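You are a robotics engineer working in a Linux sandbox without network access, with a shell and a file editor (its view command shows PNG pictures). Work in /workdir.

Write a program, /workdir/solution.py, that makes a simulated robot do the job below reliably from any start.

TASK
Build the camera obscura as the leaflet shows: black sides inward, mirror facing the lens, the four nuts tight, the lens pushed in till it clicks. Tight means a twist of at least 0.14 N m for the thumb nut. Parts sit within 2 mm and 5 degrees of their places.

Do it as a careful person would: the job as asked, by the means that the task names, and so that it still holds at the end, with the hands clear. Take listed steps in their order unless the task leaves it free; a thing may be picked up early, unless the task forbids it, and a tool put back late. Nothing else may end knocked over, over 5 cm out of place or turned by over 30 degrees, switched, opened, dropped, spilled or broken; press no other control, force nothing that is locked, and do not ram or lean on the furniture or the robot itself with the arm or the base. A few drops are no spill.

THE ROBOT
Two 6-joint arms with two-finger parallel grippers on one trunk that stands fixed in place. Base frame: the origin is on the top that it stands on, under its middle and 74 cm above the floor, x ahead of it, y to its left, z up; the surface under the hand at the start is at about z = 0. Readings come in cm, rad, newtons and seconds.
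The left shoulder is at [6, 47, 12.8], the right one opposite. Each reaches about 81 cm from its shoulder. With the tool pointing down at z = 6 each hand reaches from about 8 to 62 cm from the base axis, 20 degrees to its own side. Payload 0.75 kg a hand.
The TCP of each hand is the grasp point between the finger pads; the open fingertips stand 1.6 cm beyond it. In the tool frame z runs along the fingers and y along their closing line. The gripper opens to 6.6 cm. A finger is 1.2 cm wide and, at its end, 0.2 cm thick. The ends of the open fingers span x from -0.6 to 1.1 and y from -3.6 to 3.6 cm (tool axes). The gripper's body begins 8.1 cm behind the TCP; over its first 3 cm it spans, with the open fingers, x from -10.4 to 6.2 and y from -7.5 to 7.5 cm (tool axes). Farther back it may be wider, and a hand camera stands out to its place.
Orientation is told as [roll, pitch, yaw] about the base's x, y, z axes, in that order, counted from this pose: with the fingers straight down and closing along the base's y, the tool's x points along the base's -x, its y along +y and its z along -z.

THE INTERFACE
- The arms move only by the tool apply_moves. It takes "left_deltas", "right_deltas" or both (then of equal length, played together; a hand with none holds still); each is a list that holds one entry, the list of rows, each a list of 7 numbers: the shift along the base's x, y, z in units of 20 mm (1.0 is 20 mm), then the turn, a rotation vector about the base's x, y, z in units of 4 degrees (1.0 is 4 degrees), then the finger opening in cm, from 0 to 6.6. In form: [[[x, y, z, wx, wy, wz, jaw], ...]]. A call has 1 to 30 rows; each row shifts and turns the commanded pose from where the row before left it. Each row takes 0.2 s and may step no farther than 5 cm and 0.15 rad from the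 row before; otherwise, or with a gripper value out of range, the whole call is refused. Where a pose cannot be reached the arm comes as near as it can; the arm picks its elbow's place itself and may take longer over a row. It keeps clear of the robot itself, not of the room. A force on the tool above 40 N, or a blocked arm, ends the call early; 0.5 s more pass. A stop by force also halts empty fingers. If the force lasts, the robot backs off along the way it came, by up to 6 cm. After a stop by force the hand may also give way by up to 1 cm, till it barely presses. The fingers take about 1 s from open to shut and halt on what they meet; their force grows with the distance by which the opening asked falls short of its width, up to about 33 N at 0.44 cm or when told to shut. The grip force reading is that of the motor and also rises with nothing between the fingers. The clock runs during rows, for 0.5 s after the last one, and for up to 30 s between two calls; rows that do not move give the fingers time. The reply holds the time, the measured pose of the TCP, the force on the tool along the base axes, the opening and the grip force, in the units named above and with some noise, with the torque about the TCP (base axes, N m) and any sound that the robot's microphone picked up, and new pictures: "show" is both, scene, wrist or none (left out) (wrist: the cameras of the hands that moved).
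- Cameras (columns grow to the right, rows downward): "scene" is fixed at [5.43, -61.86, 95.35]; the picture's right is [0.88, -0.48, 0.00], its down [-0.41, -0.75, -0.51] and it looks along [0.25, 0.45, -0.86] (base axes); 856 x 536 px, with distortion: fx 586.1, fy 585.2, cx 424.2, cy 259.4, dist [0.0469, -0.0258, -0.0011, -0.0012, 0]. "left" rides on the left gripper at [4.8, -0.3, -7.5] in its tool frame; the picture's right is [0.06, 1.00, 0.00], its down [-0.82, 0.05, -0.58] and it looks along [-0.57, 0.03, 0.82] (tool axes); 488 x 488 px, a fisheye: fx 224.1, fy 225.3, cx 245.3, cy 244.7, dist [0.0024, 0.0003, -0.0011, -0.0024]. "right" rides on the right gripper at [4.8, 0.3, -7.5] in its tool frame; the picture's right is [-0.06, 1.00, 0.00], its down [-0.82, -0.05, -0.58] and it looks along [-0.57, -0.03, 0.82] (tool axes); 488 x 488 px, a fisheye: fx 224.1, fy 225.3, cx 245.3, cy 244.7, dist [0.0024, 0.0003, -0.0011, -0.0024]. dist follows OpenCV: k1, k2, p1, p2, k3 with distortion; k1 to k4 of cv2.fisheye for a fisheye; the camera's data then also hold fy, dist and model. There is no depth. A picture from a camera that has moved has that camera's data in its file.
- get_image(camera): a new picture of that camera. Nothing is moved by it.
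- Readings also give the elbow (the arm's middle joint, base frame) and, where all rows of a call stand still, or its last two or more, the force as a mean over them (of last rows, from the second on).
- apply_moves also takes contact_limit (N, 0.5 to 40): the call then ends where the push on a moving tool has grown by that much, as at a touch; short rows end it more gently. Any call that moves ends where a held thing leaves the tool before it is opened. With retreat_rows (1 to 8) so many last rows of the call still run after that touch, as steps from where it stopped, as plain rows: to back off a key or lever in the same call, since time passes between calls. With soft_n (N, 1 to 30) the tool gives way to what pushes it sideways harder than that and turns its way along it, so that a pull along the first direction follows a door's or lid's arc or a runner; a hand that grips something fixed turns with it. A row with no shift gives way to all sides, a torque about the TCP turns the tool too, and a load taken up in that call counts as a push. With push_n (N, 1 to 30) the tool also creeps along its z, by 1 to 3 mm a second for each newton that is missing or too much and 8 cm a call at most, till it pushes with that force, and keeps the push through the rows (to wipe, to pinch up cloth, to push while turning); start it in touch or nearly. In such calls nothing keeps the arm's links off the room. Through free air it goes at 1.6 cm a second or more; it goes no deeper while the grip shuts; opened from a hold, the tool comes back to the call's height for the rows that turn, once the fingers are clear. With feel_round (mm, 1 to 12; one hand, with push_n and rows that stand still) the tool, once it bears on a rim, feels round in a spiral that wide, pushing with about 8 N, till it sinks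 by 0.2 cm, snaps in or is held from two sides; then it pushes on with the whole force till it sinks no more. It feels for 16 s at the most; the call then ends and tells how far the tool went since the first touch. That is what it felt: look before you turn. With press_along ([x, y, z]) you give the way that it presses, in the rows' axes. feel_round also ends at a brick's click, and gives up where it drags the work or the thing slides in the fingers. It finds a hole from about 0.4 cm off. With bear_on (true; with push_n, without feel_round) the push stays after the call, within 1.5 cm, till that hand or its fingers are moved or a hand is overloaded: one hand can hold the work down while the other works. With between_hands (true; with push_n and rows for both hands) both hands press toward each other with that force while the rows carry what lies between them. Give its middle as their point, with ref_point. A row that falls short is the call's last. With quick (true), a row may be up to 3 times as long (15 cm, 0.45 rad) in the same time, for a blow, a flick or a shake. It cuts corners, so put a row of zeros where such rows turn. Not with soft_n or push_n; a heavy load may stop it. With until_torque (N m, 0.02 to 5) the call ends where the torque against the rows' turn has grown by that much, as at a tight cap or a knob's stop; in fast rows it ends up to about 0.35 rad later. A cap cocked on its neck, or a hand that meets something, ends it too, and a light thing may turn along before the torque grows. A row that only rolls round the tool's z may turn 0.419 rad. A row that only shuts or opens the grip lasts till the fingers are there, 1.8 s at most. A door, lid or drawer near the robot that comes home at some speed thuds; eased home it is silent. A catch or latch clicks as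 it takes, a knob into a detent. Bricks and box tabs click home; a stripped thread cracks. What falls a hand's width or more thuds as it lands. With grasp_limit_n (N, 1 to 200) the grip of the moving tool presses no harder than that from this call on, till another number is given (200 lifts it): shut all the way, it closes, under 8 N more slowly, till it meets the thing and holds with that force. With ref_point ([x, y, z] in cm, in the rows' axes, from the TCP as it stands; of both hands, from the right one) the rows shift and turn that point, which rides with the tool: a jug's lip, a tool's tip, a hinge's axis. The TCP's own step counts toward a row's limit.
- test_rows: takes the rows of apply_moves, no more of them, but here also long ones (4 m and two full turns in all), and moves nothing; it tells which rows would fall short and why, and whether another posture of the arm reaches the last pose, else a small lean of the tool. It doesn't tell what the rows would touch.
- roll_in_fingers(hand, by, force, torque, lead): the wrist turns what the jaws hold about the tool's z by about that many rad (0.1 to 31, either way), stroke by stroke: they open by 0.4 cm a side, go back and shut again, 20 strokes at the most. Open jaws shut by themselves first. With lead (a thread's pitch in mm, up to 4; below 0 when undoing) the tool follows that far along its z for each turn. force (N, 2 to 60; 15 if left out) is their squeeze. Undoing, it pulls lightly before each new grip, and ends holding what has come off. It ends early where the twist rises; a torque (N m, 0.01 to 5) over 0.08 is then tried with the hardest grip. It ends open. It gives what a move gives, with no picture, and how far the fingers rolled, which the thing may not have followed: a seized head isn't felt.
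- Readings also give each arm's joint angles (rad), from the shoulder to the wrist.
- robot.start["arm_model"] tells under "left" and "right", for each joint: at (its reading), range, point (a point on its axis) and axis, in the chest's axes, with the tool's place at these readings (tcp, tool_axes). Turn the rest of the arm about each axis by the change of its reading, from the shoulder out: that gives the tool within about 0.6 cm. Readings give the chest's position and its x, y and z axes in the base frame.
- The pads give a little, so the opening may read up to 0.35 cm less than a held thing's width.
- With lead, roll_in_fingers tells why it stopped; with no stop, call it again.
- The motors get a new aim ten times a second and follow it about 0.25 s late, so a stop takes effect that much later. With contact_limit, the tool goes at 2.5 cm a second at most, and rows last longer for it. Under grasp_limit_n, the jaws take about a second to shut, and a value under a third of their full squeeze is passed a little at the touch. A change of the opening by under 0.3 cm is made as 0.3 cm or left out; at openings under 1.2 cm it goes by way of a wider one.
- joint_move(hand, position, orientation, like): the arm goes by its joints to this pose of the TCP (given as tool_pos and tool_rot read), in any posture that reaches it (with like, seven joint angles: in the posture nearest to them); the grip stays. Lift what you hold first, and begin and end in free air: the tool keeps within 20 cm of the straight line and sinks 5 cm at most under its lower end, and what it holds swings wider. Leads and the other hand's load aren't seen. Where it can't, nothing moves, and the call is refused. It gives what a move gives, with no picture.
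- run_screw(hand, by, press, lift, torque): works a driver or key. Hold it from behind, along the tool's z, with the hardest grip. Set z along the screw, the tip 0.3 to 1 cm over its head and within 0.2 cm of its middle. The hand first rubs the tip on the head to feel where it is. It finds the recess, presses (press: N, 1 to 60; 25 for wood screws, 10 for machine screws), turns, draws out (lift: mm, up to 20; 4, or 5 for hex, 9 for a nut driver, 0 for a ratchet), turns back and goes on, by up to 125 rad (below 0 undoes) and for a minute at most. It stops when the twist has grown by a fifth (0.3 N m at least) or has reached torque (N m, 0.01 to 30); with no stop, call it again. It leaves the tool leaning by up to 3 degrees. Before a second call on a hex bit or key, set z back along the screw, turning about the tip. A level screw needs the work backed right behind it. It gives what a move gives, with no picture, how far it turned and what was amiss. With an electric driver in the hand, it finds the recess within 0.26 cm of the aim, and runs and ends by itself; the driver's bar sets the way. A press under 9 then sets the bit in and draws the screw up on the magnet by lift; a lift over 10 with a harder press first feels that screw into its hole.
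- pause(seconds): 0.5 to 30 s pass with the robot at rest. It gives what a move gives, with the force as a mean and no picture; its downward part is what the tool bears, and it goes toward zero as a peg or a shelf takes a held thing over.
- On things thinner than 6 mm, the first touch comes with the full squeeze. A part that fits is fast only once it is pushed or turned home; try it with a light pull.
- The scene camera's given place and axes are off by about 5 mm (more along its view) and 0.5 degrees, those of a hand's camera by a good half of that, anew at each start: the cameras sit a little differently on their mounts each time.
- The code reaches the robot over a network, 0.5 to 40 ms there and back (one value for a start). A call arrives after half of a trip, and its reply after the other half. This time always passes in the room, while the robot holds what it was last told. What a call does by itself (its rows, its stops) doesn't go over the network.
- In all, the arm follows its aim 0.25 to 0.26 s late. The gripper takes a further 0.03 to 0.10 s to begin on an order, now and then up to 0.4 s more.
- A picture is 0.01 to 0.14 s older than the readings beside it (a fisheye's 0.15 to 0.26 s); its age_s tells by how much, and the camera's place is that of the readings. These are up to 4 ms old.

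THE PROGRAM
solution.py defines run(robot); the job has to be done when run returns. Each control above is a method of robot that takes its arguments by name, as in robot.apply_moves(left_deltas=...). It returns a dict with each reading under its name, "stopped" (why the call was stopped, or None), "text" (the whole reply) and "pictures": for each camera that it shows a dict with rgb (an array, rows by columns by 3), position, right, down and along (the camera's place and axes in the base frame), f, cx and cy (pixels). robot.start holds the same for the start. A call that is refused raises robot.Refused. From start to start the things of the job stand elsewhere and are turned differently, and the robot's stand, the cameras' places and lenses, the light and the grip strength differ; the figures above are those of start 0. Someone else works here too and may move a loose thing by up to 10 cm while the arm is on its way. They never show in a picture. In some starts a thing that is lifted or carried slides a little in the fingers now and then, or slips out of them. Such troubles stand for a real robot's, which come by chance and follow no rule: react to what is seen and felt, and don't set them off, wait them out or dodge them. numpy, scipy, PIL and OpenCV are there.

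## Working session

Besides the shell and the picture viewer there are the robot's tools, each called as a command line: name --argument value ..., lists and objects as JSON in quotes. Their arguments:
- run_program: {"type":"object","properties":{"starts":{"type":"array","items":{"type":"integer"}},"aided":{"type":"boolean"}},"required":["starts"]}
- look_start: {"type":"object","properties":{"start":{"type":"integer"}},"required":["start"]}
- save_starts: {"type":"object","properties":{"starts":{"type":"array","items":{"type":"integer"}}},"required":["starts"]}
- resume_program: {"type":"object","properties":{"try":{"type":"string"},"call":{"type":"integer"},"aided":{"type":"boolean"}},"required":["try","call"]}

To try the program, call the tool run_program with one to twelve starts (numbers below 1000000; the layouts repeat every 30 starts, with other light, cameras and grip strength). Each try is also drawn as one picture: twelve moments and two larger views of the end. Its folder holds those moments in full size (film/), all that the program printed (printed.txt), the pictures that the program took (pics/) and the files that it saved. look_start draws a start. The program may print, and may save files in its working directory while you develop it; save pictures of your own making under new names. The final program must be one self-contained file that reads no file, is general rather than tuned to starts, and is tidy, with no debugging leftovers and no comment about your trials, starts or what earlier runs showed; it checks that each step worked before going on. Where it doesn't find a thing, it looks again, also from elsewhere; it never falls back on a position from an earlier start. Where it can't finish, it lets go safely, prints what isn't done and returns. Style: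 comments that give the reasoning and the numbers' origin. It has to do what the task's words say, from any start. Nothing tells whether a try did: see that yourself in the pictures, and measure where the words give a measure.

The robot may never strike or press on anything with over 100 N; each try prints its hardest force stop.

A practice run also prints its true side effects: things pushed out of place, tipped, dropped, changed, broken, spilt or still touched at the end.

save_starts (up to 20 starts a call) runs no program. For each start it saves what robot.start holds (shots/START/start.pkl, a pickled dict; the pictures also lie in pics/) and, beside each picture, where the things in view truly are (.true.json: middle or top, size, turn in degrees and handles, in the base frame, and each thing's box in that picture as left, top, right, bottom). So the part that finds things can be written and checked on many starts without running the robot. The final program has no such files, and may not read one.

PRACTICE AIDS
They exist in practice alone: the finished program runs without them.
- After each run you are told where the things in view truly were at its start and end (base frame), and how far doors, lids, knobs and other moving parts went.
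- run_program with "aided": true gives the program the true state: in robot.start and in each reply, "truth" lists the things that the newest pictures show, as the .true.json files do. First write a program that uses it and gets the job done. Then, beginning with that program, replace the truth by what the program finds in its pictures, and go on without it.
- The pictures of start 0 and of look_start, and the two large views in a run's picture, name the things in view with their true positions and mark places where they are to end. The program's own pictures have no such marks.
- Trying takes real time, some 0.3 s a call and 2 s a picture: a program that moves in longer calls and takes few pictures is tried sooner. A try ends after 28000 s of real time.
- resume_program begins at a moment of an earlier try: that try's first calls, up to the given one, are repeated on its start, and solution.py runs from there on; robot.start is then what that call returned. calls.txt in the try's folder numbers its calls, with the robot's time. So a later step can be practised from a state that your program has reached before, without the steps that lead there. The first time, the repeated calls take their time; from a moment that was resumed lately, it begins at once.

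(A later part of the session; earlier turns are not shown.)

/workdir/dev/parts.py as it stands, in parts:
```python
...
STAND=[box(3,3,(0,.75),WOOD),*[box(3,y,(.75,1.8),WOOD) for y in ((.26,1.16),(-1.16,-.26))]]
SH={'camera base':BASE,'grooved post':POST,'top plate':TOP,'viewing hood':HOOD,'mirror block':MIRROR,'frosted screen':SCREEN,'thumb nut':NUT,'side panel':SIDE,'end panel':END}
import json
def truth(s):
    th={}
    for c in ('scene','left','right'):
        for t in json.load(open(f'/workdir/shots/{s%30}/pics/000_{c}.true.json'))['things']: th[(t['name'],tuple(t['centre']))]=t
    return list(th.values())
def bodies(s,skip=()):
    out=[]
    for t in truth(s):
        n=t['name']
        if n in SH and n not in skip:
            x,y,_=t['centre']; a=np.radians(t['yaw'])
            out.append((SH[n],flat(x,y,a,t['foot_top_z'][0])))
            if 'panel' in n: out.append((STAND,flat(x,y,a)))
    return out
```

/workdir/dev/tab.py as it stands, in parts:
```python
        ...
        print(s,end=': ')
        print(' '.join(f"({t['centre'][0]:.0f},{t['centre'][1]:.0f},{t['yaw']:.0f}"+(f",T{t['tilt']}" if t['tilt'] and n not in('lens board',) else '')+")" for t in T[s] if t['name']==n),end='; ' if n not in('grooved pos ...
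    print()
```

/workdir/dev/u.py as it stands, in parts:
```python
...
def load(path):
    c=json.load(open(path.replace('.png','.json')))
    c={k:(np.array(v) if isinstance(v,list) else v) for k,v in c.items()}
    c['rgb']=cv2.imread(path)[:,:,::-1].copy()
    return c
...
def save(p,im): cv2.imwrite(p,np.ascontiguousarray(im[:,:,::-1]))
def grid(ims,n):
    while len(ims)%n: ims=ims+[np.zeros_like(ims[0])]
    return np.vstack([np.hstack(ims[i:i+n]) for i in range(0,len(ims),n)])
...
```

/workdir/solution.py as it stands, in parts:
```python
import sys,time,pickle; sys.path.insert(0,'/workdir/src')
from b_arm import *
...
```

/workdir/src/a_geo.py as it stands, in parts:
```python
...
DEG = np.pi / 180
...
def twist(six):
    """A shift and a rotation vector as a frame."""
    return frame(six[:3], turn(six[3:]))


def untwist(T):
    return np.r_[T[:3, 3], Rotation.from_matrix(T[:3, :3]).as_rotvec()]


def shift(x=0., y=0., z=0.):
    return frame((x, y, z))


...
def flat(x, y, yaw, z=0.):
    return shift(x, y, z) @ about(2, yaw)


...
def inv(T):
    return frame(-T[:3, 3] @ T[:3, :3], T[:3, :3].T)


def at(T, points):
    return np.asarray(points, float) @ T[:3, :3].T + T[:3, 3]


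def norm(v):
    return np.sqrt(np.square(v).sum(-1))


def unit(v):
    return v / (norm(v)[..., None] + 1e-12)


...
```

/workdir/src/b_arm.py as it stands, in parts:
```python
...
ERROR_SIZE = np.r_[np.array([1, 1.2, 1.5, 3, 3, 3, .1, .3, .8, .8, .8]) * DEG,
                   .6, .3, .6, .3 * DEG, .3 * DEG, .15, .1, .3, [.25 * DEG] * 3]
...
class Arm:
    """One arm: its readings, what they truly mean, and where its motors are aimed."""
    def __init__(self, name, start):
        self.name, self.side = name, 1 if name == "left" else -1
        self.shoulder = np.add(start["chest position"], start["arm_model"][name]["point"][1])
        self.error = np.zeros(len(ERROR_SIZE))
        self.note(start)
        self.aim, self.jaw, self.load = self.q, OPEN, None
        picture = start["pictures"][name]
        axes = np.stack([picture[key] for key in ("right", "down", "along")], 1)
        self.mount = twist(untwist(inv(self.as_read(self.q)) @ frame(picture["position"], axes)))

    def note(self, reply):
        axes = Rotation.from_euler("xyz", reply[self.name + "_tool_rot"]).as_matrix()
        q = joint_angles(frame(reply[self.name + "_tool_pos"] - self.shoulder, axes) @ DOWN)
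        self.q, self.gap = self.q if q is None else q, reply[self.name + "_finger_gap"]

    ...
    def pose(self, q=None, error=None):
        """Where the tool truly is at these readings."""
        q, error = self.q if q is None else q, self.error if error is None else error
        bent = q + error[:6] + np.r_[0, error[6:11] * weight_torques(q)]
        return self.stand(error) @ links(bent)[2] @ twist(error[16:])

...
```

View /workdir/dev/a.png

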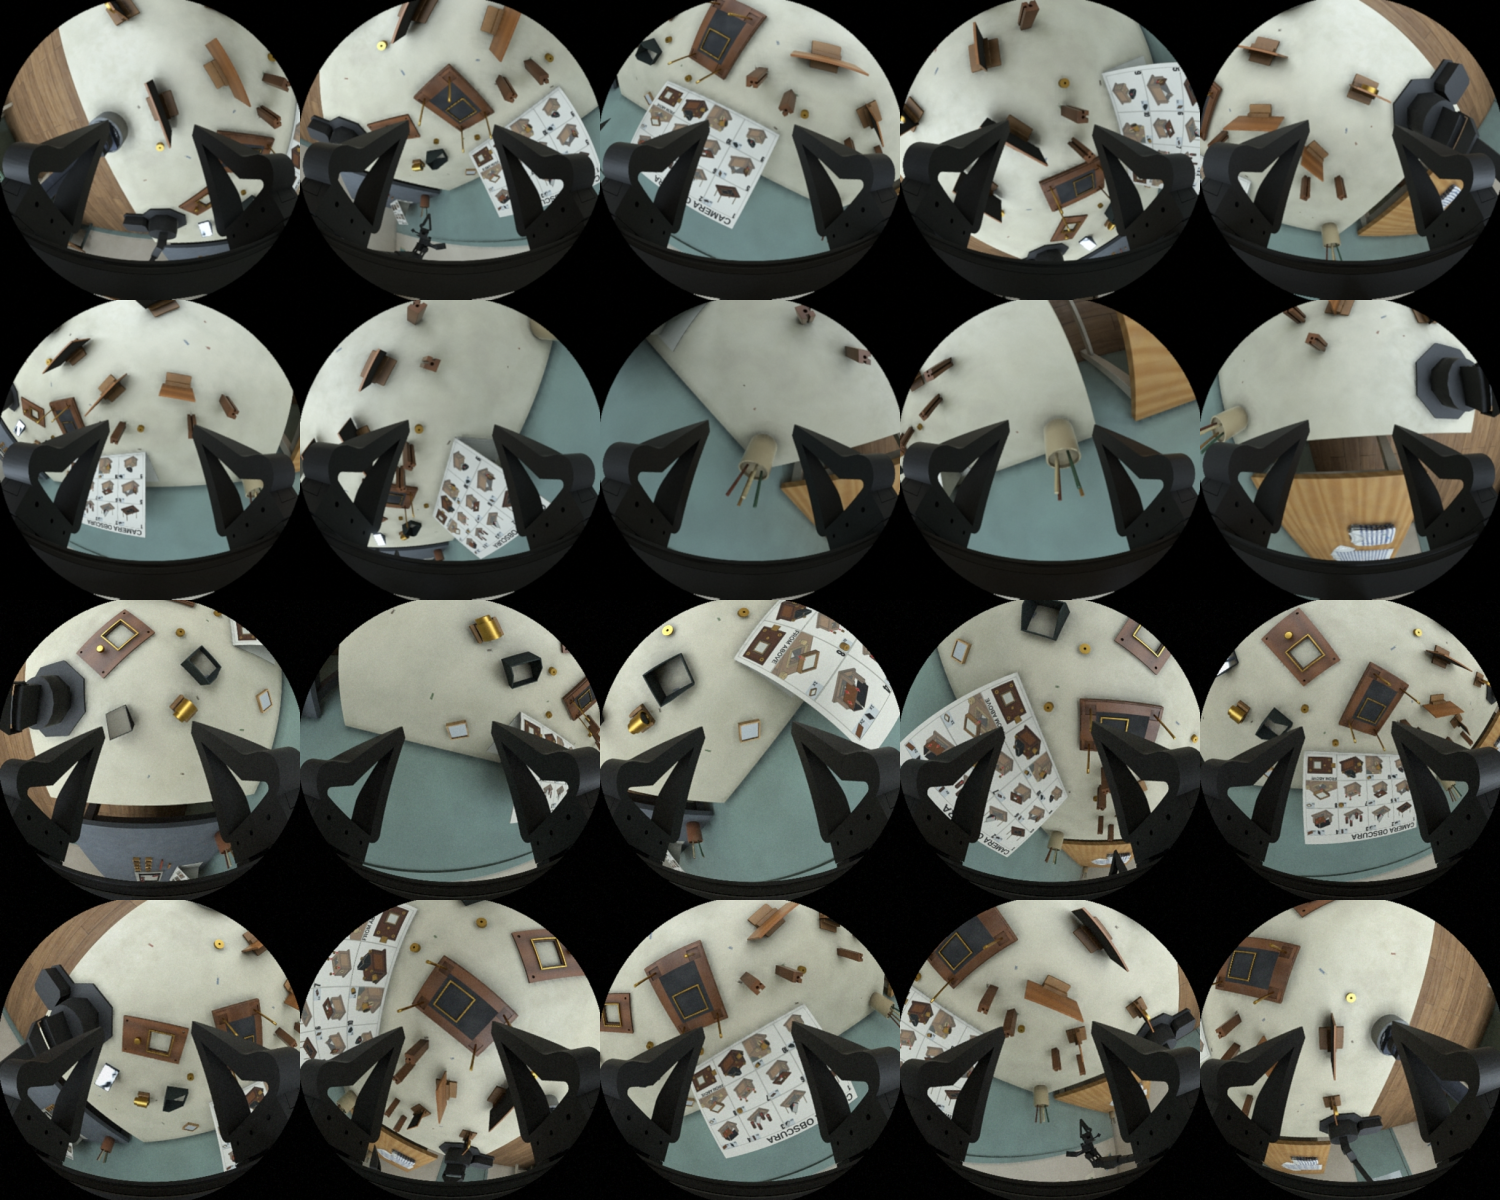

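```bash
cd /workdir/src; cat > c_shapes.py <<'E'
from b_arm import *

# ---------------------------------------------------------------- shapes

TABLE, WOOD, BRASS, BLACK, PALE, HOLE, ANY = range(7)
# Each stuff's usual colour as a share of the table's; ANY (the mirror, glass) may show anything.
TINT = np.array([[1, 1, 1], [.62, .42, .36], [.75, .6, .25], [.2, .21, .25], [.95, 1, 1.15], [.15, .1, .08], [0, 0, 0]])
# A solid is drawn out along one axis; its outline is given in the two that follow (y, z for x).
ALONG = {"x": np.eye(3)[:, [1, 2, 0]], "y": np.eye(3)[:, [2, 0, 1]], "z": np.eye(3)}


def following(points):
    return np.roll(points, -1, 0)


class Prism:
    """A convex outline drawn out from low to high; face is (direction, stuff) for one odd face."""

    def __init__(self, outline, low, high, stuff, axis="z", face=None, top=None):
        axes, count = ALONG[axis], len(outline)
        below = np.c_[outline, np.full(count, low)] @ axes.T
        above = np.c_[top or outline, np.full(count, high)] @ axes.T
        sides = unit(np.cross(following(below) - below, above - below))
        sides *= np.sign(sides[0] @ (below[0] - below.mean(0)))
        self.normals = np.vstack([sides, -axes[:, 2], axes[:, 2]])
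        self.levels = np.r_[(sides * below).sum(1), -low, high]
        self.stuff = np.full(count + 2, stuff)
        if face:
            self.stuff[np.argmax(self.normals @ face[0])] = face[1]
        self.lines = np.stack([np.vstack([below, above, below]), np.vstack([following(below), following(above), above])], 1)

    def hit(self, eye, rays):
        slope = self.normals @ rays.T
        reach = (self.levels - self.normals @ eye)[:, None] / np.where(np.abs(slope) < 1e-9, 1e-9, slope)
        enter = np.where(slope < 0, reach, -np.inf)
        face, near = enter.argmax(0), enter.max(0)
        met = (near > 0) & (near < np.where(slope < 0, np.inf, reach).min(0))
        return np.where(met, near, np.inf), self.normals[face], self.stuff[face]

    def distance(self, points):
        return (self.normals @ points.T - self.levels[:, None]).max(0)

    def outline(self, eye):
        return self.lines


class Rod:
    """A cylinder."""

    def __init__(self, middle, radius, low, high, stuff, axis="z"):
        self.axes, self.middle, self.stuff = ALONG[axis], np.array([*middle, 0.]), stuff
        self.radius, self.low, self.high = radius, low, high
        angles = np.arange(24) * np.pi / 12
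        rings = [self.point(angles, level) for level in (low, high)]
        self.lines = np.stack([np.vstack(rings), np.vstack([following(ring) for ring in rings])], 1)

    def point(self, angles, level):
        local = np.c_[self.radius * np.cos(angles), self.radius * np.sin(angles), np.full(len(angles), level)]
        return (local + self.middle) @ self.axes.T

    def hit(self, eye, rays):
        eye, rays = eye @ self.axes - self.middle, rays @ self.axes
        a, b = np.square(rays[:, :2]).sum(1) + 1e-12, rays[:, :2] @ eye[:2]
        square = b * b - a * (eye[:2] @ eye[:2] - self.radius ** 2)
        root = np.sqrt(np.maximum(square, 0))
        ends = np.array([[self.low - eye[2]], [self.high - eye[2]]]) / np.where(np.abs(rays[:, 2]) < 1e-9, 1e-9, rays[:, 2])
        side, near = (-b - root) / a, np.maximum((-b - root) / a, ends.min(0))
        met = (square > 0) & (near > 0) & (near < np.minimum((root - b) / a, ends.max(0)))
        normals = np.where((side >= near)[:, None], (eye + near[:, None] * rays) * [1, 1, 0] / self.radius,
                           -np.sign(rays) * [0, 0, 1])
        return np.where(met, near, np.inf), normals @ self.axes.T, np.full(len(rays), self.stuff)

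    def distance(self, points):
        points = points @ self.axes - self.middle
        return np.maximum(norm(points[:, :2]) - self.radius, np.maximum(self.low - points[:, 2], points[:, 2] - self.high))

    def outline(self, eye):
        x, y, _ = eye @ self.axes - self.middle
        if np.hypot(x, y) < 1.2 * self.radius:
            return self.lines
        grazing = np.arctan2(y, x) + np.array([1, -1]) * np.arccos(self.radius / np.hypot(x, y))
        return np.vstack([self.lines, np.stack([self.point(grazing, self.low), self.point(grazing, self.high)], 1)])


def spread(lines, lengths, step):
    """Points along these lines, one for each step of the given lengths, and the lines' directions there."""
    ends = np.cumsum(lengths)
    places = np.arange(step / 2, ends[-1], step)
    which = np.searchsorted(ends, places)
    way = lines[which, 1] - lines[which, 0]
    return lines[which, 1] - way * ((ends[which] - places) / lengths[which])[:, None], unit(way)


class Shape:
    def __init__(self, *solids):
        self.solids = solids
        lines = np.vstack([solid.lines for solid in solids])
        self.low, self.high = lines.min((0, 1)), lines.max((0, 1))
        self.middle = (self.low + self.high) / 2
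        self.radius = norm(lines - self.middle).max()
        self.skin = spread(lines, norm(lines[:, 1] - lines[:, 0]), max(.4, self.radius / 20))[0]

    def distance(self, points):
        """At most the points' distance from the shape; below zero inside it."""
        return np.min([solid.distance(points) for solid in self.solids], 0)


class Thing:
    def __init__(self, shape, T, name=""):
        self.shape, self.T, self.name = shape, T, name

    @property
    def middle(self):
        return at(self.T, self.shape.middle)


def corners(x, y):
    x, y = [(-a, a) if np.isscalar(a) else a for a in (x, y)]
    return [(x[0], y[0]), (x[1], y[0]), (x[1], y[1]), (x[0], y[1])]


def box(x, y, z, stuff, **more):
    """x and y are spans, or half widths about zero."""
    return Prism(corners(x, y), *z, stuff, **more)


def fence(x, inner, outer, z, stuff):
    """Four walls round a square whose middle is at this x."""
    return [box((x - outer, x + outer), y, z, stuff) for y in ((-outer, -inner), (inner, outer))] + \
           [box((x + a, x + b), inner, z, stuff) for a, b in ((-outer, -inner), (inner, outer))]


def panel(half):
    return box(half, .2, (0, PANEL_HEIGHT), WOOD, face=((0, 1, 0), BLACK))


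# The kit's parts, measured in close pictures. Each has z = 0 at its underside. The base's -x is the lens end.
RODS = [(7.2, 4.3), (7.2, -4.3), (-7.2, -4.3), (-7.2, 4.3)]
FLOOR, POCKET, ROD_TOP, PANEL_HEIGHT, WINDOW, KNOB = 1.6, 1.2, 11., 7.6, 2., -3.65
BASE = Shape(box(9.5, 6.4, (0, 1.15), WOOD), box(9.22, 6.1, (1.15, FLOOR), WOOD), box(6, 4, (FLOOR, FLOOR + .01), BLACK),
             *fence(WINDOW, 2.78, 3.06, (FLOOR, 2), BRASS), *[Rod(place, .21, FLOOR, ROD_TOP, BRASS) for place in RODS])
MIRROR = Shape(Prism([(0, -2.7), (0, 2.7), (6.2, 2.7), (.9, -2.7)], -2.7, 2.7, BLACK, "y", ((-1, 0, 1), ANY)))
POST = Shape(*[box(x, y, (0, 8), WOOD) for x, y in (  # grooved on its +x and +y faces
    ((-1.1, .6), (-1.1, .6)), ((.6, 1.1), (-1.1, -.25)), ((-1.1, -.25), (.6, 1.1)), ((.6, 1.1), (.25, 1.1)), ((.25, .6), (.6, 1.1)))],
    Rod((0, 0), .3, -.005, 8.005, HOLE))
SIDE, END = Shape(panel(6.55)), Shape(panel(3.65))
BOARD = Shape(panel(3.65), Rod((3.8, 0), 1.9, -1.2, -.2, BRASS, "y"), Rod((3.8, 0), 1.55, -1.205, .205, ANY, "y"))
PLATE = Shape(*[box(x, y, (0, .8), WOOD) for x, y in (
    ((-8.3, -.6), 5.4), ((4.6, 8.3), 5.4), ((-.6, 4.6), (2.6, 5.4)), ((-.6, 4.6), (-5.4, -2.6)))],
    *fence(WINDOW, 2.98, 3.23, (.8, 1.32), BRASS), Rod((KNOB, 0), .76, 1.4, 2.75, BRASS),
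    *[Rod(place, .3, .75, .805, HOLE) for place in RODS])
NUT = Shape(Rod((0, 0), 1, 0, 1.2, BRASS), Rod((0, 0), .23, 1.1, 1.205, HOLE))
SCREEN = Shape(*fence(0, 2.5, 2.9, (0, 1.4), WOOD), box(2.5, 2.5, (0, .8), PALE))
HOOD = Shape(box((-3.6, -3.33), 3.6, (0, 5.5), BLACK), box((3.33, 3.6), 3.33, (0, 2.15), BLACK),
             *[Prism([(0, -3.33), (0, 3.6), (2, 3.6), (5.5, -1.3), (5.5, -3.33)], *y, BLACK, "y") for y in ((-3.6, -3.33), (3.33, 3.6))])
STAND = Shape(box(3, 3, (0, .75), WOOD), *[box(3, y, (.75, 1.8), WOOD) for y in ((.26, 1.16), (-1.16, -.26))])

# The robot, as far as it hides things or could touch them.
TIP = 1.7  # how far the fingers end beyond the TCP
PALM = Shape(box((-4, 3), 8, (-11, -7.9), ANY), box((-10.4, 6.2), 7.5, (-20, -8.1), ANY))


def fingers(gap):
    """The two tapered blades, and the thicker roots behind them."""
    blades, roots = [], []
    for side in (1, -1):
        def section(x, y):
            return corners(x, side * (gap / 2 + np.array(y)))
        blades.append(Prism(section((-2.36, 1.94), (.585, 2.73)), -4.3, TIP, BLACK, top=section((-.23, .76), (0, .18))))
        roots.append(Prism(section((-2.5, 3.45), (.2, 2.9)), -8.2, -4.3, ANY, top=section((-2.5, 3.3), (.2, 2.8))))
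    return blades, roots
E
cat > d_vision.py <<'E'
from c_shapes import *

# ---------------------------------------------------------------- pictures


def cast(things, eye, rays):
    """What each ray meets first: its distance, the normal and stuff there, and which thing (-1: the table)."""
    depth, normals = np.full(len(rays), np.inf), np.tile([0, 0, 1.], (len(rays), 1))
    stuff, which = np.full(len(rays), TABLE), np.full(len(rays), -1)
    for number, thing in enumerate(things):
        way = thing.middle - eye
        slack = way @ way - thing.shape.radius ** 2
        some = np.nonzero(rays @ way > np.sqrt(slack))[0] if slack > 0 else np.arange(len(rays))
        if len(some):
            axes = thing.T[:3, :3]
            local_eye, local_rays = (eye - thing.T[:3, 3]) @ axes, rays[some] @ axes
            for solid in thing.shape.solids:
                distance, normal, kind = solid.hit(local_eye, local_rays)
                nearer = distance < depth[some]
                met = some[nearer]
                depth[met], normals[met], stuff[met], which[met] = distance[nearer], normal[nearer] @ axes.T, kind[nearer], number
    return depth, normals, stuff, which


class View:
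    """A hand camera's picture, placed by the arm's readings."""
    RIM = 240  # the fisheye's circle, in pixels

    def __init__(self, arm, picture):
        self.arm, self.q, self.gap, self.slack = arm, arm.q, arm.gap, np.zeros(6)
        self.focal, self.centre = np.array([picture["f"], picture["fy"]]), np.array([picture["cx"], picture["cy"]])
        self.bend, self.rgb = np.r_[picture["dist"][::-1], 1], picture["rgb"]
        # The table is the brightest large thing in sight; all colours are taken relative to it.
        some = self.rgb[:260:4, ::4].reshape(-1, 3).astype(np.float32)
        self.white = np.median(some[some.sum(1) >= np.percentile(some.sum(1), 70)], 0)
        self.fingers = Shape(*sum(fingers(self.gap), []), PALM.solids[0])
        self.place()

    def place(self):
        self.tool = self.arm.pose(self.q)
        self.T = self.tool @ self.arm.mount @ twist(self.slack)
        self.eye, self.hand = self.T[:3, 3], Thing(self.fingers, self.T @ inv(self.arm.mount))

    def pixels(self, points):
        """Of points in the camera's own axes."""
        radius = np.hypot(points[..., 0], points[..., 1]) + 1e-9
        angle = np.arctan2(radius, points[..., 2])
        return points[..., :2] * (angle * np.polyval(self.bend, np.minimum(angle ** 2, 2)) / radius)[..., None] * self.focal + self.centre

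    def project(self, points):
        return self.pixels(at(inv(self.T), points))

    def rays(self, pixels):
        plain = (pixels - self.centre) / self.focal
        angle = radius = norm(plain) + 1e-9
        for _ in range(2):
            angle = radius / np.polyval(self.bend, np.minimum(angle ** 2, 2))
        return np.c_[plain * (np.sin(angle) / radius)[:, None], np.cos(angle)] @ self.T[:3, :3].T

    def shows(self, pixels):
        return norm(pixels - 243.5) < self.RIM

    def edges(self, thing, others, step=3.):
        """Points on the thing's visible edges, with the change of colour expected across each."""
        to_camera = inv(self.T) @ thing.T
        middle = at(to_camera, thing.shape.middle)
        if np.arccos(middle[2] / norm(middle)) - thing.shape.radius / norm(middle) > 1.1:
            return None
        eye = at(inv(thing.T), self.eye)
        lines = np.vstack([solid.outline(eye) for solid in thing.shape.solids])
        ends = self.pixels(at(to_camera, lines))
        points, ways = spread(lines, norm(ends[:, 1] - ends[:, 0]), step)
        pixels = self.pixels(at(to_camera, points))
        points, ways, pixels = [a[self.shows(pixels)] for a in (points, ways, pixels)]
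        if len(points) < 8:
            return None
        across = unit(self.pixels(at(to_camera, points + .01 * ways)) - pixels)[:, ::-1] * [-1, 1]
        # Rays half a pixel to either side of each point tell what lies there, a third whether it is hidden.
        sight = at(thing.T, points) - self.eye
        rays = np.vstack([self.rays(pixels - across / 2), self.rays(pixels + across / 2), unit(sight)])
        scene = [thing, *[other for other in others if other is not thing], self.hand]
        depth, normals, stuff, which = [a.reshape(3, len(points), *a.shape[1:]) for a in cast(scene, self.eye, rays)]
        met = np.minimum(depth, 1e3)[..., None] * rays.reshape(3, -1, 3)
        crease = ((normals[0] * normals[1]).sum(1) < .8) | (np.abs(((met[0] - met[1]) * normals[0]).sum(1)) > .1)
        seen = (depth[2] > norm(sight) - .05) & (which[:2] == 0).any(0) & (crease | (stuff[0] != stuff[1]))
        seen &= ~((which[:2] > 0) & (depth[:2] < norm(sight) - 1)).any(0)
        colour = TINT[stuff] * (.75 + .25 * normals[..., 2:])
        change = (colour[1] - colour[0]) * (stuff[:2] != ANY).all(0)[:, None]
        return Edges(self, thing, points[seen], across[seen], change[seen]) if seen.sum() >= 8 else None


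class Edges:
    """Points on a thing's edges in one view, and where the picture really has them."""

    def __init__(self, view, thing, points, across, change):
        self.view, self.thing, self.points, self.across, self.change = view, thing, points, across, change
        self.strong = norm(change) > .2

    def in_camera(self):
        return at(inv(self.view.T) @ self.thing.T, self.points)

    def match(self, reach):
        """Looks across each edge, so many pixels far, for the expected change of colour."""
        pixels, steps = self.view.pixels(self.in_camera()), np.arange(-reach - 1.5, reach + 1.51, .5)
        line = pixels[:, None] + steps[:, None] * self.across[:, None]
        strip = (line[:, None] + np.array([-1, 0, 1])[:, None, None] * (self.across[:, ::-1] * [1, -1])[:, None, None])
        colours = cv2.remap(self.view.rgb, strip.reshape(len(line), -1, 2).astype(np.float32), None, cv2.INTER_LINEAR)
        colours = colours.reshape(len(line), 3, -1, 3).mean(1) / self.view.white
        slope, steps = colours[:, 3:] - colours[:, :-3], (steps[3:] + steps[:-3]) / 2
        answer = np.where(self.strong[:, None], (slope * unit(self.change)[:, None]).sum(2), norm(slope))
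        inner, half = answer[:, 1:-1], np.maximum(.35 * norm(self.change), .08)
        peaks = (inner >= answer[:, :-2]) & (inner > answer[:, 2:]) & (inner > .03)
        belief = np.where(peaks, inner / (np.abs(inner) + half[:, None]), 0)
        best, rows = (belief * np.exp(-.72 * (steps[1:-1] / reach) ** 2)).argmax(1), np.arange(len(line))
        a, b, c = [answer[rows, best + k] for k in range(3)]
        self.goal = (pixels * self.across).sum(1) + steps[best + 1] + .25 * (a - c) / np.minimum(a - 2 * b + c, -1e-6)
        self.belief = belief[rows, best]
        self.weight = self.belief * np.where(self.strong, 1, .4)

    def misses(self):
        return self.goal - (self.view.pixels(self.in_camera()) * self.across).sum(1)

    def equations(self, scale):
        """Normal equations for a shift and turn of the camera; points far off count little."""
        points = self.in_camera()
        level = (self.view.pixels(points + 1e-4 * np.r_[np.zeros((1, 3)), np.eye(3)][:, None]) * self.across).sum(2)
        slope, miss = (level[1:] - level[0]).T / 1e-4, self.goal - level[0]
        J = -np.c_[slope, np.cross(points, slope)]
        weighted = J.T * (self.weight / (1 + (miss / scale) ** 2))
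        return weighted @ J, weighted @ miss

    def agreement(self):
        """For each point, from 0 to 1: how clearly the picture has an edge just there."""
        return np.minimum(self.belief / .45, 1) * np.exp(-.5 * (self.misses() / .8) ** 2)


def carried(T):
    """Takes a shift and turn in frame T's axes to the axes that T is given in."""
    axes = T[:3, :3]
    return np.block([[axes, np.cross(T[:3, 3], axes.T).T], [np.zeros((3, 3)), axes]])


# How far one picture's camera may lie from where the calibrated arm puts it (cm, rad).
CAMERA_SLACK = np.repeat([.06, .15 * DEG], 3)


def adjust(views, loose, others, reaches, calibrate=False):
    """Moves things till their edges lie on the pictures' edges, searching ever less far.

    loose maps each thing to how far it may shift and turn along its own axes. With calibrate, the
    arms' errors are found too. Gives the edges as last matched.
    """
    arms = list(dict.fromkeys(view.arm for view in views)) if calibrate else []
    sizes = {**loose, **{arm: ERROR_SIZE for arm in arms}, **{view: CAMERA_SLACK for view in views if calibrate}}
    ends = np.cumsum([len(size) for size in sizes.values()])
    index = {key: np.arange(end - len(sizes[key]), end) for key, end in zip(sizes, ends)}
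    stiffness, guess = 1 / np.square(np.concatenate(list(sizes.values()))), {thing: thing.T for thing in loose}
    x = np.concatenate([np.zeros(6 * len(loose)), *[arm.error for arm in arms], *[view.slack for view in views if calibrate]])
    for number, reach in enumerate(reaches):
        if number % 2 == 0:
            found = [view.edges(thing, [*loose, *others]) for view in views for thing in loose]
            found = [edges for edges in found if edges]
            levers = {view: np.array([untwist(inv(view.tool @ view.arm.mount) @ view.arm.pose(view.q, view.arm.error + nudge)
                                              @ view.arm.mount) for nudge in 1e-5 * np.eye(len(ERROR_SIZE))]).T / 1e-5
                      for view in views if calibrate}
        for edges in found:
            edges.match(reach)
        for scale in np.maximum(reach * np.array([.6, .3, .15]), .5):
            H, g = np.diag(stiffness), -stiffness * x
            for edges in found:
                view, (A, b) = edges.view, edges.equations(scale)
                M, where = -carried(inv(view.T) @ edges.thing.T), index[edges.thing]
                if calibrate:
                    M, where = np.c_[M, levers[view], np.eye(6)], np.r_[where, index[view.arm], index[view]]
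                H[np.ix_(where, where)] += M.T @ A @ M
                g[where] += M.T @ b
            x = x + np.linalg.solve(H, g)
            for thing in loose:
                thing.T = guess[thing] @ twist(x[index[thing]])
            for view in views if calibrate else []:
                view.arm.error, view.slack = x[index[view.arm]], x[index[view]]
                view.place()
    return found


def agreement(found):
    """The share of the clear edges that the pictures confirm."""
    marks = np.concatenate([[0], *[edges.agreement()[edges.strong] for edges in found]])
    return marks.sum() / (len(marks) + 4)


def centre_camera(arm, views):
    """The camera sits a few millimetres off its given place; the fingers in its pictures tell by how much."""
    corrections = []
    for view in views:
        blades = fingers(view.gap)[0]
        for blade in blades:
            blade.lines = blade.lines[[4, 5, 8, 10]]  # the tip's and the two long edges that are sharp
        model, hand = Thing(Shape(*blades), view.tool), view.hand
        view.hand = Thing(PALM, view.tool @ shift(z=-50))
        fit = agreement(adjust([view], {model: np.repeat([.3, .003], 3)}, [], (14, 10, 6, 4, 2, 1.5)))
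        corrections.append((fit, untwist(inv(model.T) @ view.tool)))
        view.hand = hand
    best = sorted(corrections, key=lambda pair: -pair[0])[:5]
    arm.mount = twist(np.median([six for _, six in best], 0)) @ arm.mount
    for view in views:
        view.place()
    return corrections
E
cd ../dev; cat > dv.py <<'E'
import sys,pickle,json,time,os
os.environ.setdefault('OMP_NUM_THREADS','1'); os.environ.setdefault('OPENBLAS_NUM_THREADS','1')
sys.path.insert(0,'/workdir/src')
from d_vision import *
import u
np.set_printoptions(precision=2,suppress=True,linewidth=200)
STARTS=[0,1,5,6,9,10,15,22,23,28]
def survey(s,run='010'):
    L=pickle.load(open(f'/workdir/runs/{run}_start{s}/log.pkl','rb'))
    arms=[Arm(n,L[0]) for n in ('left','right')]; V=[]
    for r in L[1:]:
        for a in arms:
            a.note(r)
            if a.name in r['pictures']: V.append(View(a,r['pictures'][a.name]))
    return arms,V
SH={'camera base':BASE,'grooved post':POST,'top plate':PLATE,'viewing hood':HOOD,'mirror block':MIRROR,'frosted screen':SCREEN,'thumb nut':NUT,'side panel':SIDE,'end panel':END,'lens board':BOARD}
def truth(s):
    th={}
    for c in ('scene','left','right'):
        for t in json.load(open(f'/workdir/shots/{s%30}/pics/000_{c}.true.json'))['things']: th[(t['name'],tuple(t['centre']))]=t
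    out=[]
    for t in th.values():
        n=t['name']; x,y,_=t['centre']; T=flat(x,y,t['yaw']*DEG,t['foot_top_z'][0])
        if n=='lens board': T=T@shift(y=.5)
        if n=='grooved post' and t['tilt']: continue
        out.append(Thing(SH[n],T,n))
        if 'panel' in n or 'board' in n: out.append(Thing(STAND,shift(z=-.8)@T,'stand'))
    return out
def overlay(view,things,others=(),size=300,crop=True,pad=10,raw=False):
    E=[e for e in [view.edges(t,[*things,*others]) for t in things] if e]
    uv=np.vstack([view.pixels(e.in_camera()) for e in E]) if E else np.zeros((0,2))
    lo,hi=(np.maximum(uv.min(0)-pad,0).astype(int),np.minimum(uv.max(0)+pad,487).astype(int)) if crop and len(uv) else (np.array([0,0]),np.array([488,488]))
    zoom=size/(hi-lo).max()
    im=cv2.resize(view.rgb[lo[1]:hi[1],lo[0]:hi[0]],None,fx=zoom,fy=zoom,interpolation=cv2.INTER_CUBIC)
    for e in [] if raw else E:
        e.match(2)
        for p,a,st in zip(view.pixels(e.in_camera()),e.agreement(),e.strong):
            q=(p-lo+.5)*zoom-.5
            cv2.circle(im,tuple(np.round(q*16).astype(int)),14,(0,255,0) if a>.5 else (255,0,0) if st else (0,120,255),-1,cv2.LINE_AA,4)
    out=np.zeros((size,size,3),np.uint8); h,w=min(size,im.shape[0]),min(size,im.shape[1]); out[:h,:w]=im[:h,:w]; return out
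E
cat > t11.py <<'E'
from dv import *
for s in STARTS[:5]:
    arms,V=survey(s)
    for a in arms:
        t=time.time(); c=centre_camera(a,[v for v in V if v.arm is a]); X=np.array([x for _,x in c]); X[:,3:]/=DEG
        print(s,a.name,np.array([f for f,_ in c]),np.median(X,0),X.std(0),round(time.time()-t,2))
u.save('a.png',u.grid([overlay(V[i],[Thing(Shape(*fingers(V[i].gap)[0]),V[i].tool@shift(.001,0,.001))],size=488,crop=False) for i in (0,5)],2))
E
python t11.py
```

```text
0 left [0.7  0.76 0.89 0.66 0.7  0.89 0.71 0.83 0.9  0.83] [-0.27  0.05  0.16  0.05  0.08 -0.05] [0.   0.   0.01 0.01 0.02 0.02] 0.23
0 right [0.84 0.88 0.82 0.84 0.86 0.73 0.86 0.82 0.85 0.79] [-0.21  0.31  0.08  0.01  0.16 -0.09] [0.   0.   0.   0.01 0.01 0.01] 0.23
1 left [0.68 0.76 0.81 0.78 0.7  0.83 0.81 0.84 0.89 0.85] [ 0.05 -0.03  0.24 -0.01  0.08 -0.11] [0.   0.   0.01 0.01 0.02 0.02] 0.23
1 right [0.88 0.82 0.76 0.69 0.83 0.48 0.71 0.85 0.82 0.73] [-0.15 -0.04 -0.17  0.12  0.1  -0.16] [0.   0.   0.01 0.01 0.03 0.04] 0.24
5 left [0.75 0.72 0.78 0.78 0.47 0.84 0.8  0.81 0.8  0.88] [-0.05 -0.14  0.08 -0.01  0.14  0.02] [0.   0.   0.01 0.01 0.04 0.02] 0.23
5 right [0.8  0.84 0.77 0.84 0.88 0.63 0.88 0.81 0.75 0.7 ] [-0.14  0.34  0.07  0.1   0.08 -0.1 ] [0.   0.   0.01 0.02 0.02 0.02] 0.23
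6 left [0.7  0.67 0.89 0.86 0.73 0.83 0.87 0.82 0.86 0.89] [ 0.17  0.22  0.34 -0.15  0.06  0.17] [0.   0.   0.01 0.01 0.02 0.01] 0.24
6 right [0.55 0.81 0.58 0.83 0.83 0.58 0.82 0.73 0.62 0.64] [ 0.14 -0.09 -0.05  0.02 -0.02  0.15] [0.   0.   0.02 0.02 0.02 0.03] 0.23
9 left [0.64 0.66 0.82 0.59 0.62 0.77 0.71 0.83 0.86 0.76] [ 0.05 -0.04 -0.28 -0.2   0.06  0.2 ] [0.   0.   0.01 0.03 0.02 0.05] 0.23
9 right [0.85 0.81 0.8  0.67 0.77 0.54 0.82 0.82 0.78 0.79] [-0.08  0.26  0.22  0.11  0.02  0.01] [0.   0.   0.01 0.02 0.02 0.03] 0.22
```

```bash
cd /workdir/dev; cat > t12.py <<'E'
from dv import *
def step(x,a,b): return np.clip((x-a)/(b-a),0,1)
def classes(v):
    c=(cv2.GaussianBlur(v.rgb.astype(np.float32),(0,0),.7)+4)/(v.white+4); l=np.log(c)
    red,yel,light=l[...,0]-l[...,1],l[...,1]-l[...,2],c[...,1]
    return red,yel,light
ims=[]
for s,i in ((9,9),(1,3),(6,13),(22,7)):
    arms,V=survey(s); v=V[i]; red,yel,light=classes(v)
    g=lambda x,a,b:cv2.applyColorMap((step(x,a,b)*255).astype(np.uint8),cv2.COLORMAP_TURBO)[:,:,::-1]
    ims+=[cv2.resize(x[:330],None,fx=.78,fy=.78) for x in (v.rgb,g(red,-.25,.75),g(yel,-.5,1.5),g(light,0,1.2))]
u.save('a.png',u.grid(ims,4))
E
python t12.py
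```

```text
(no output)
```

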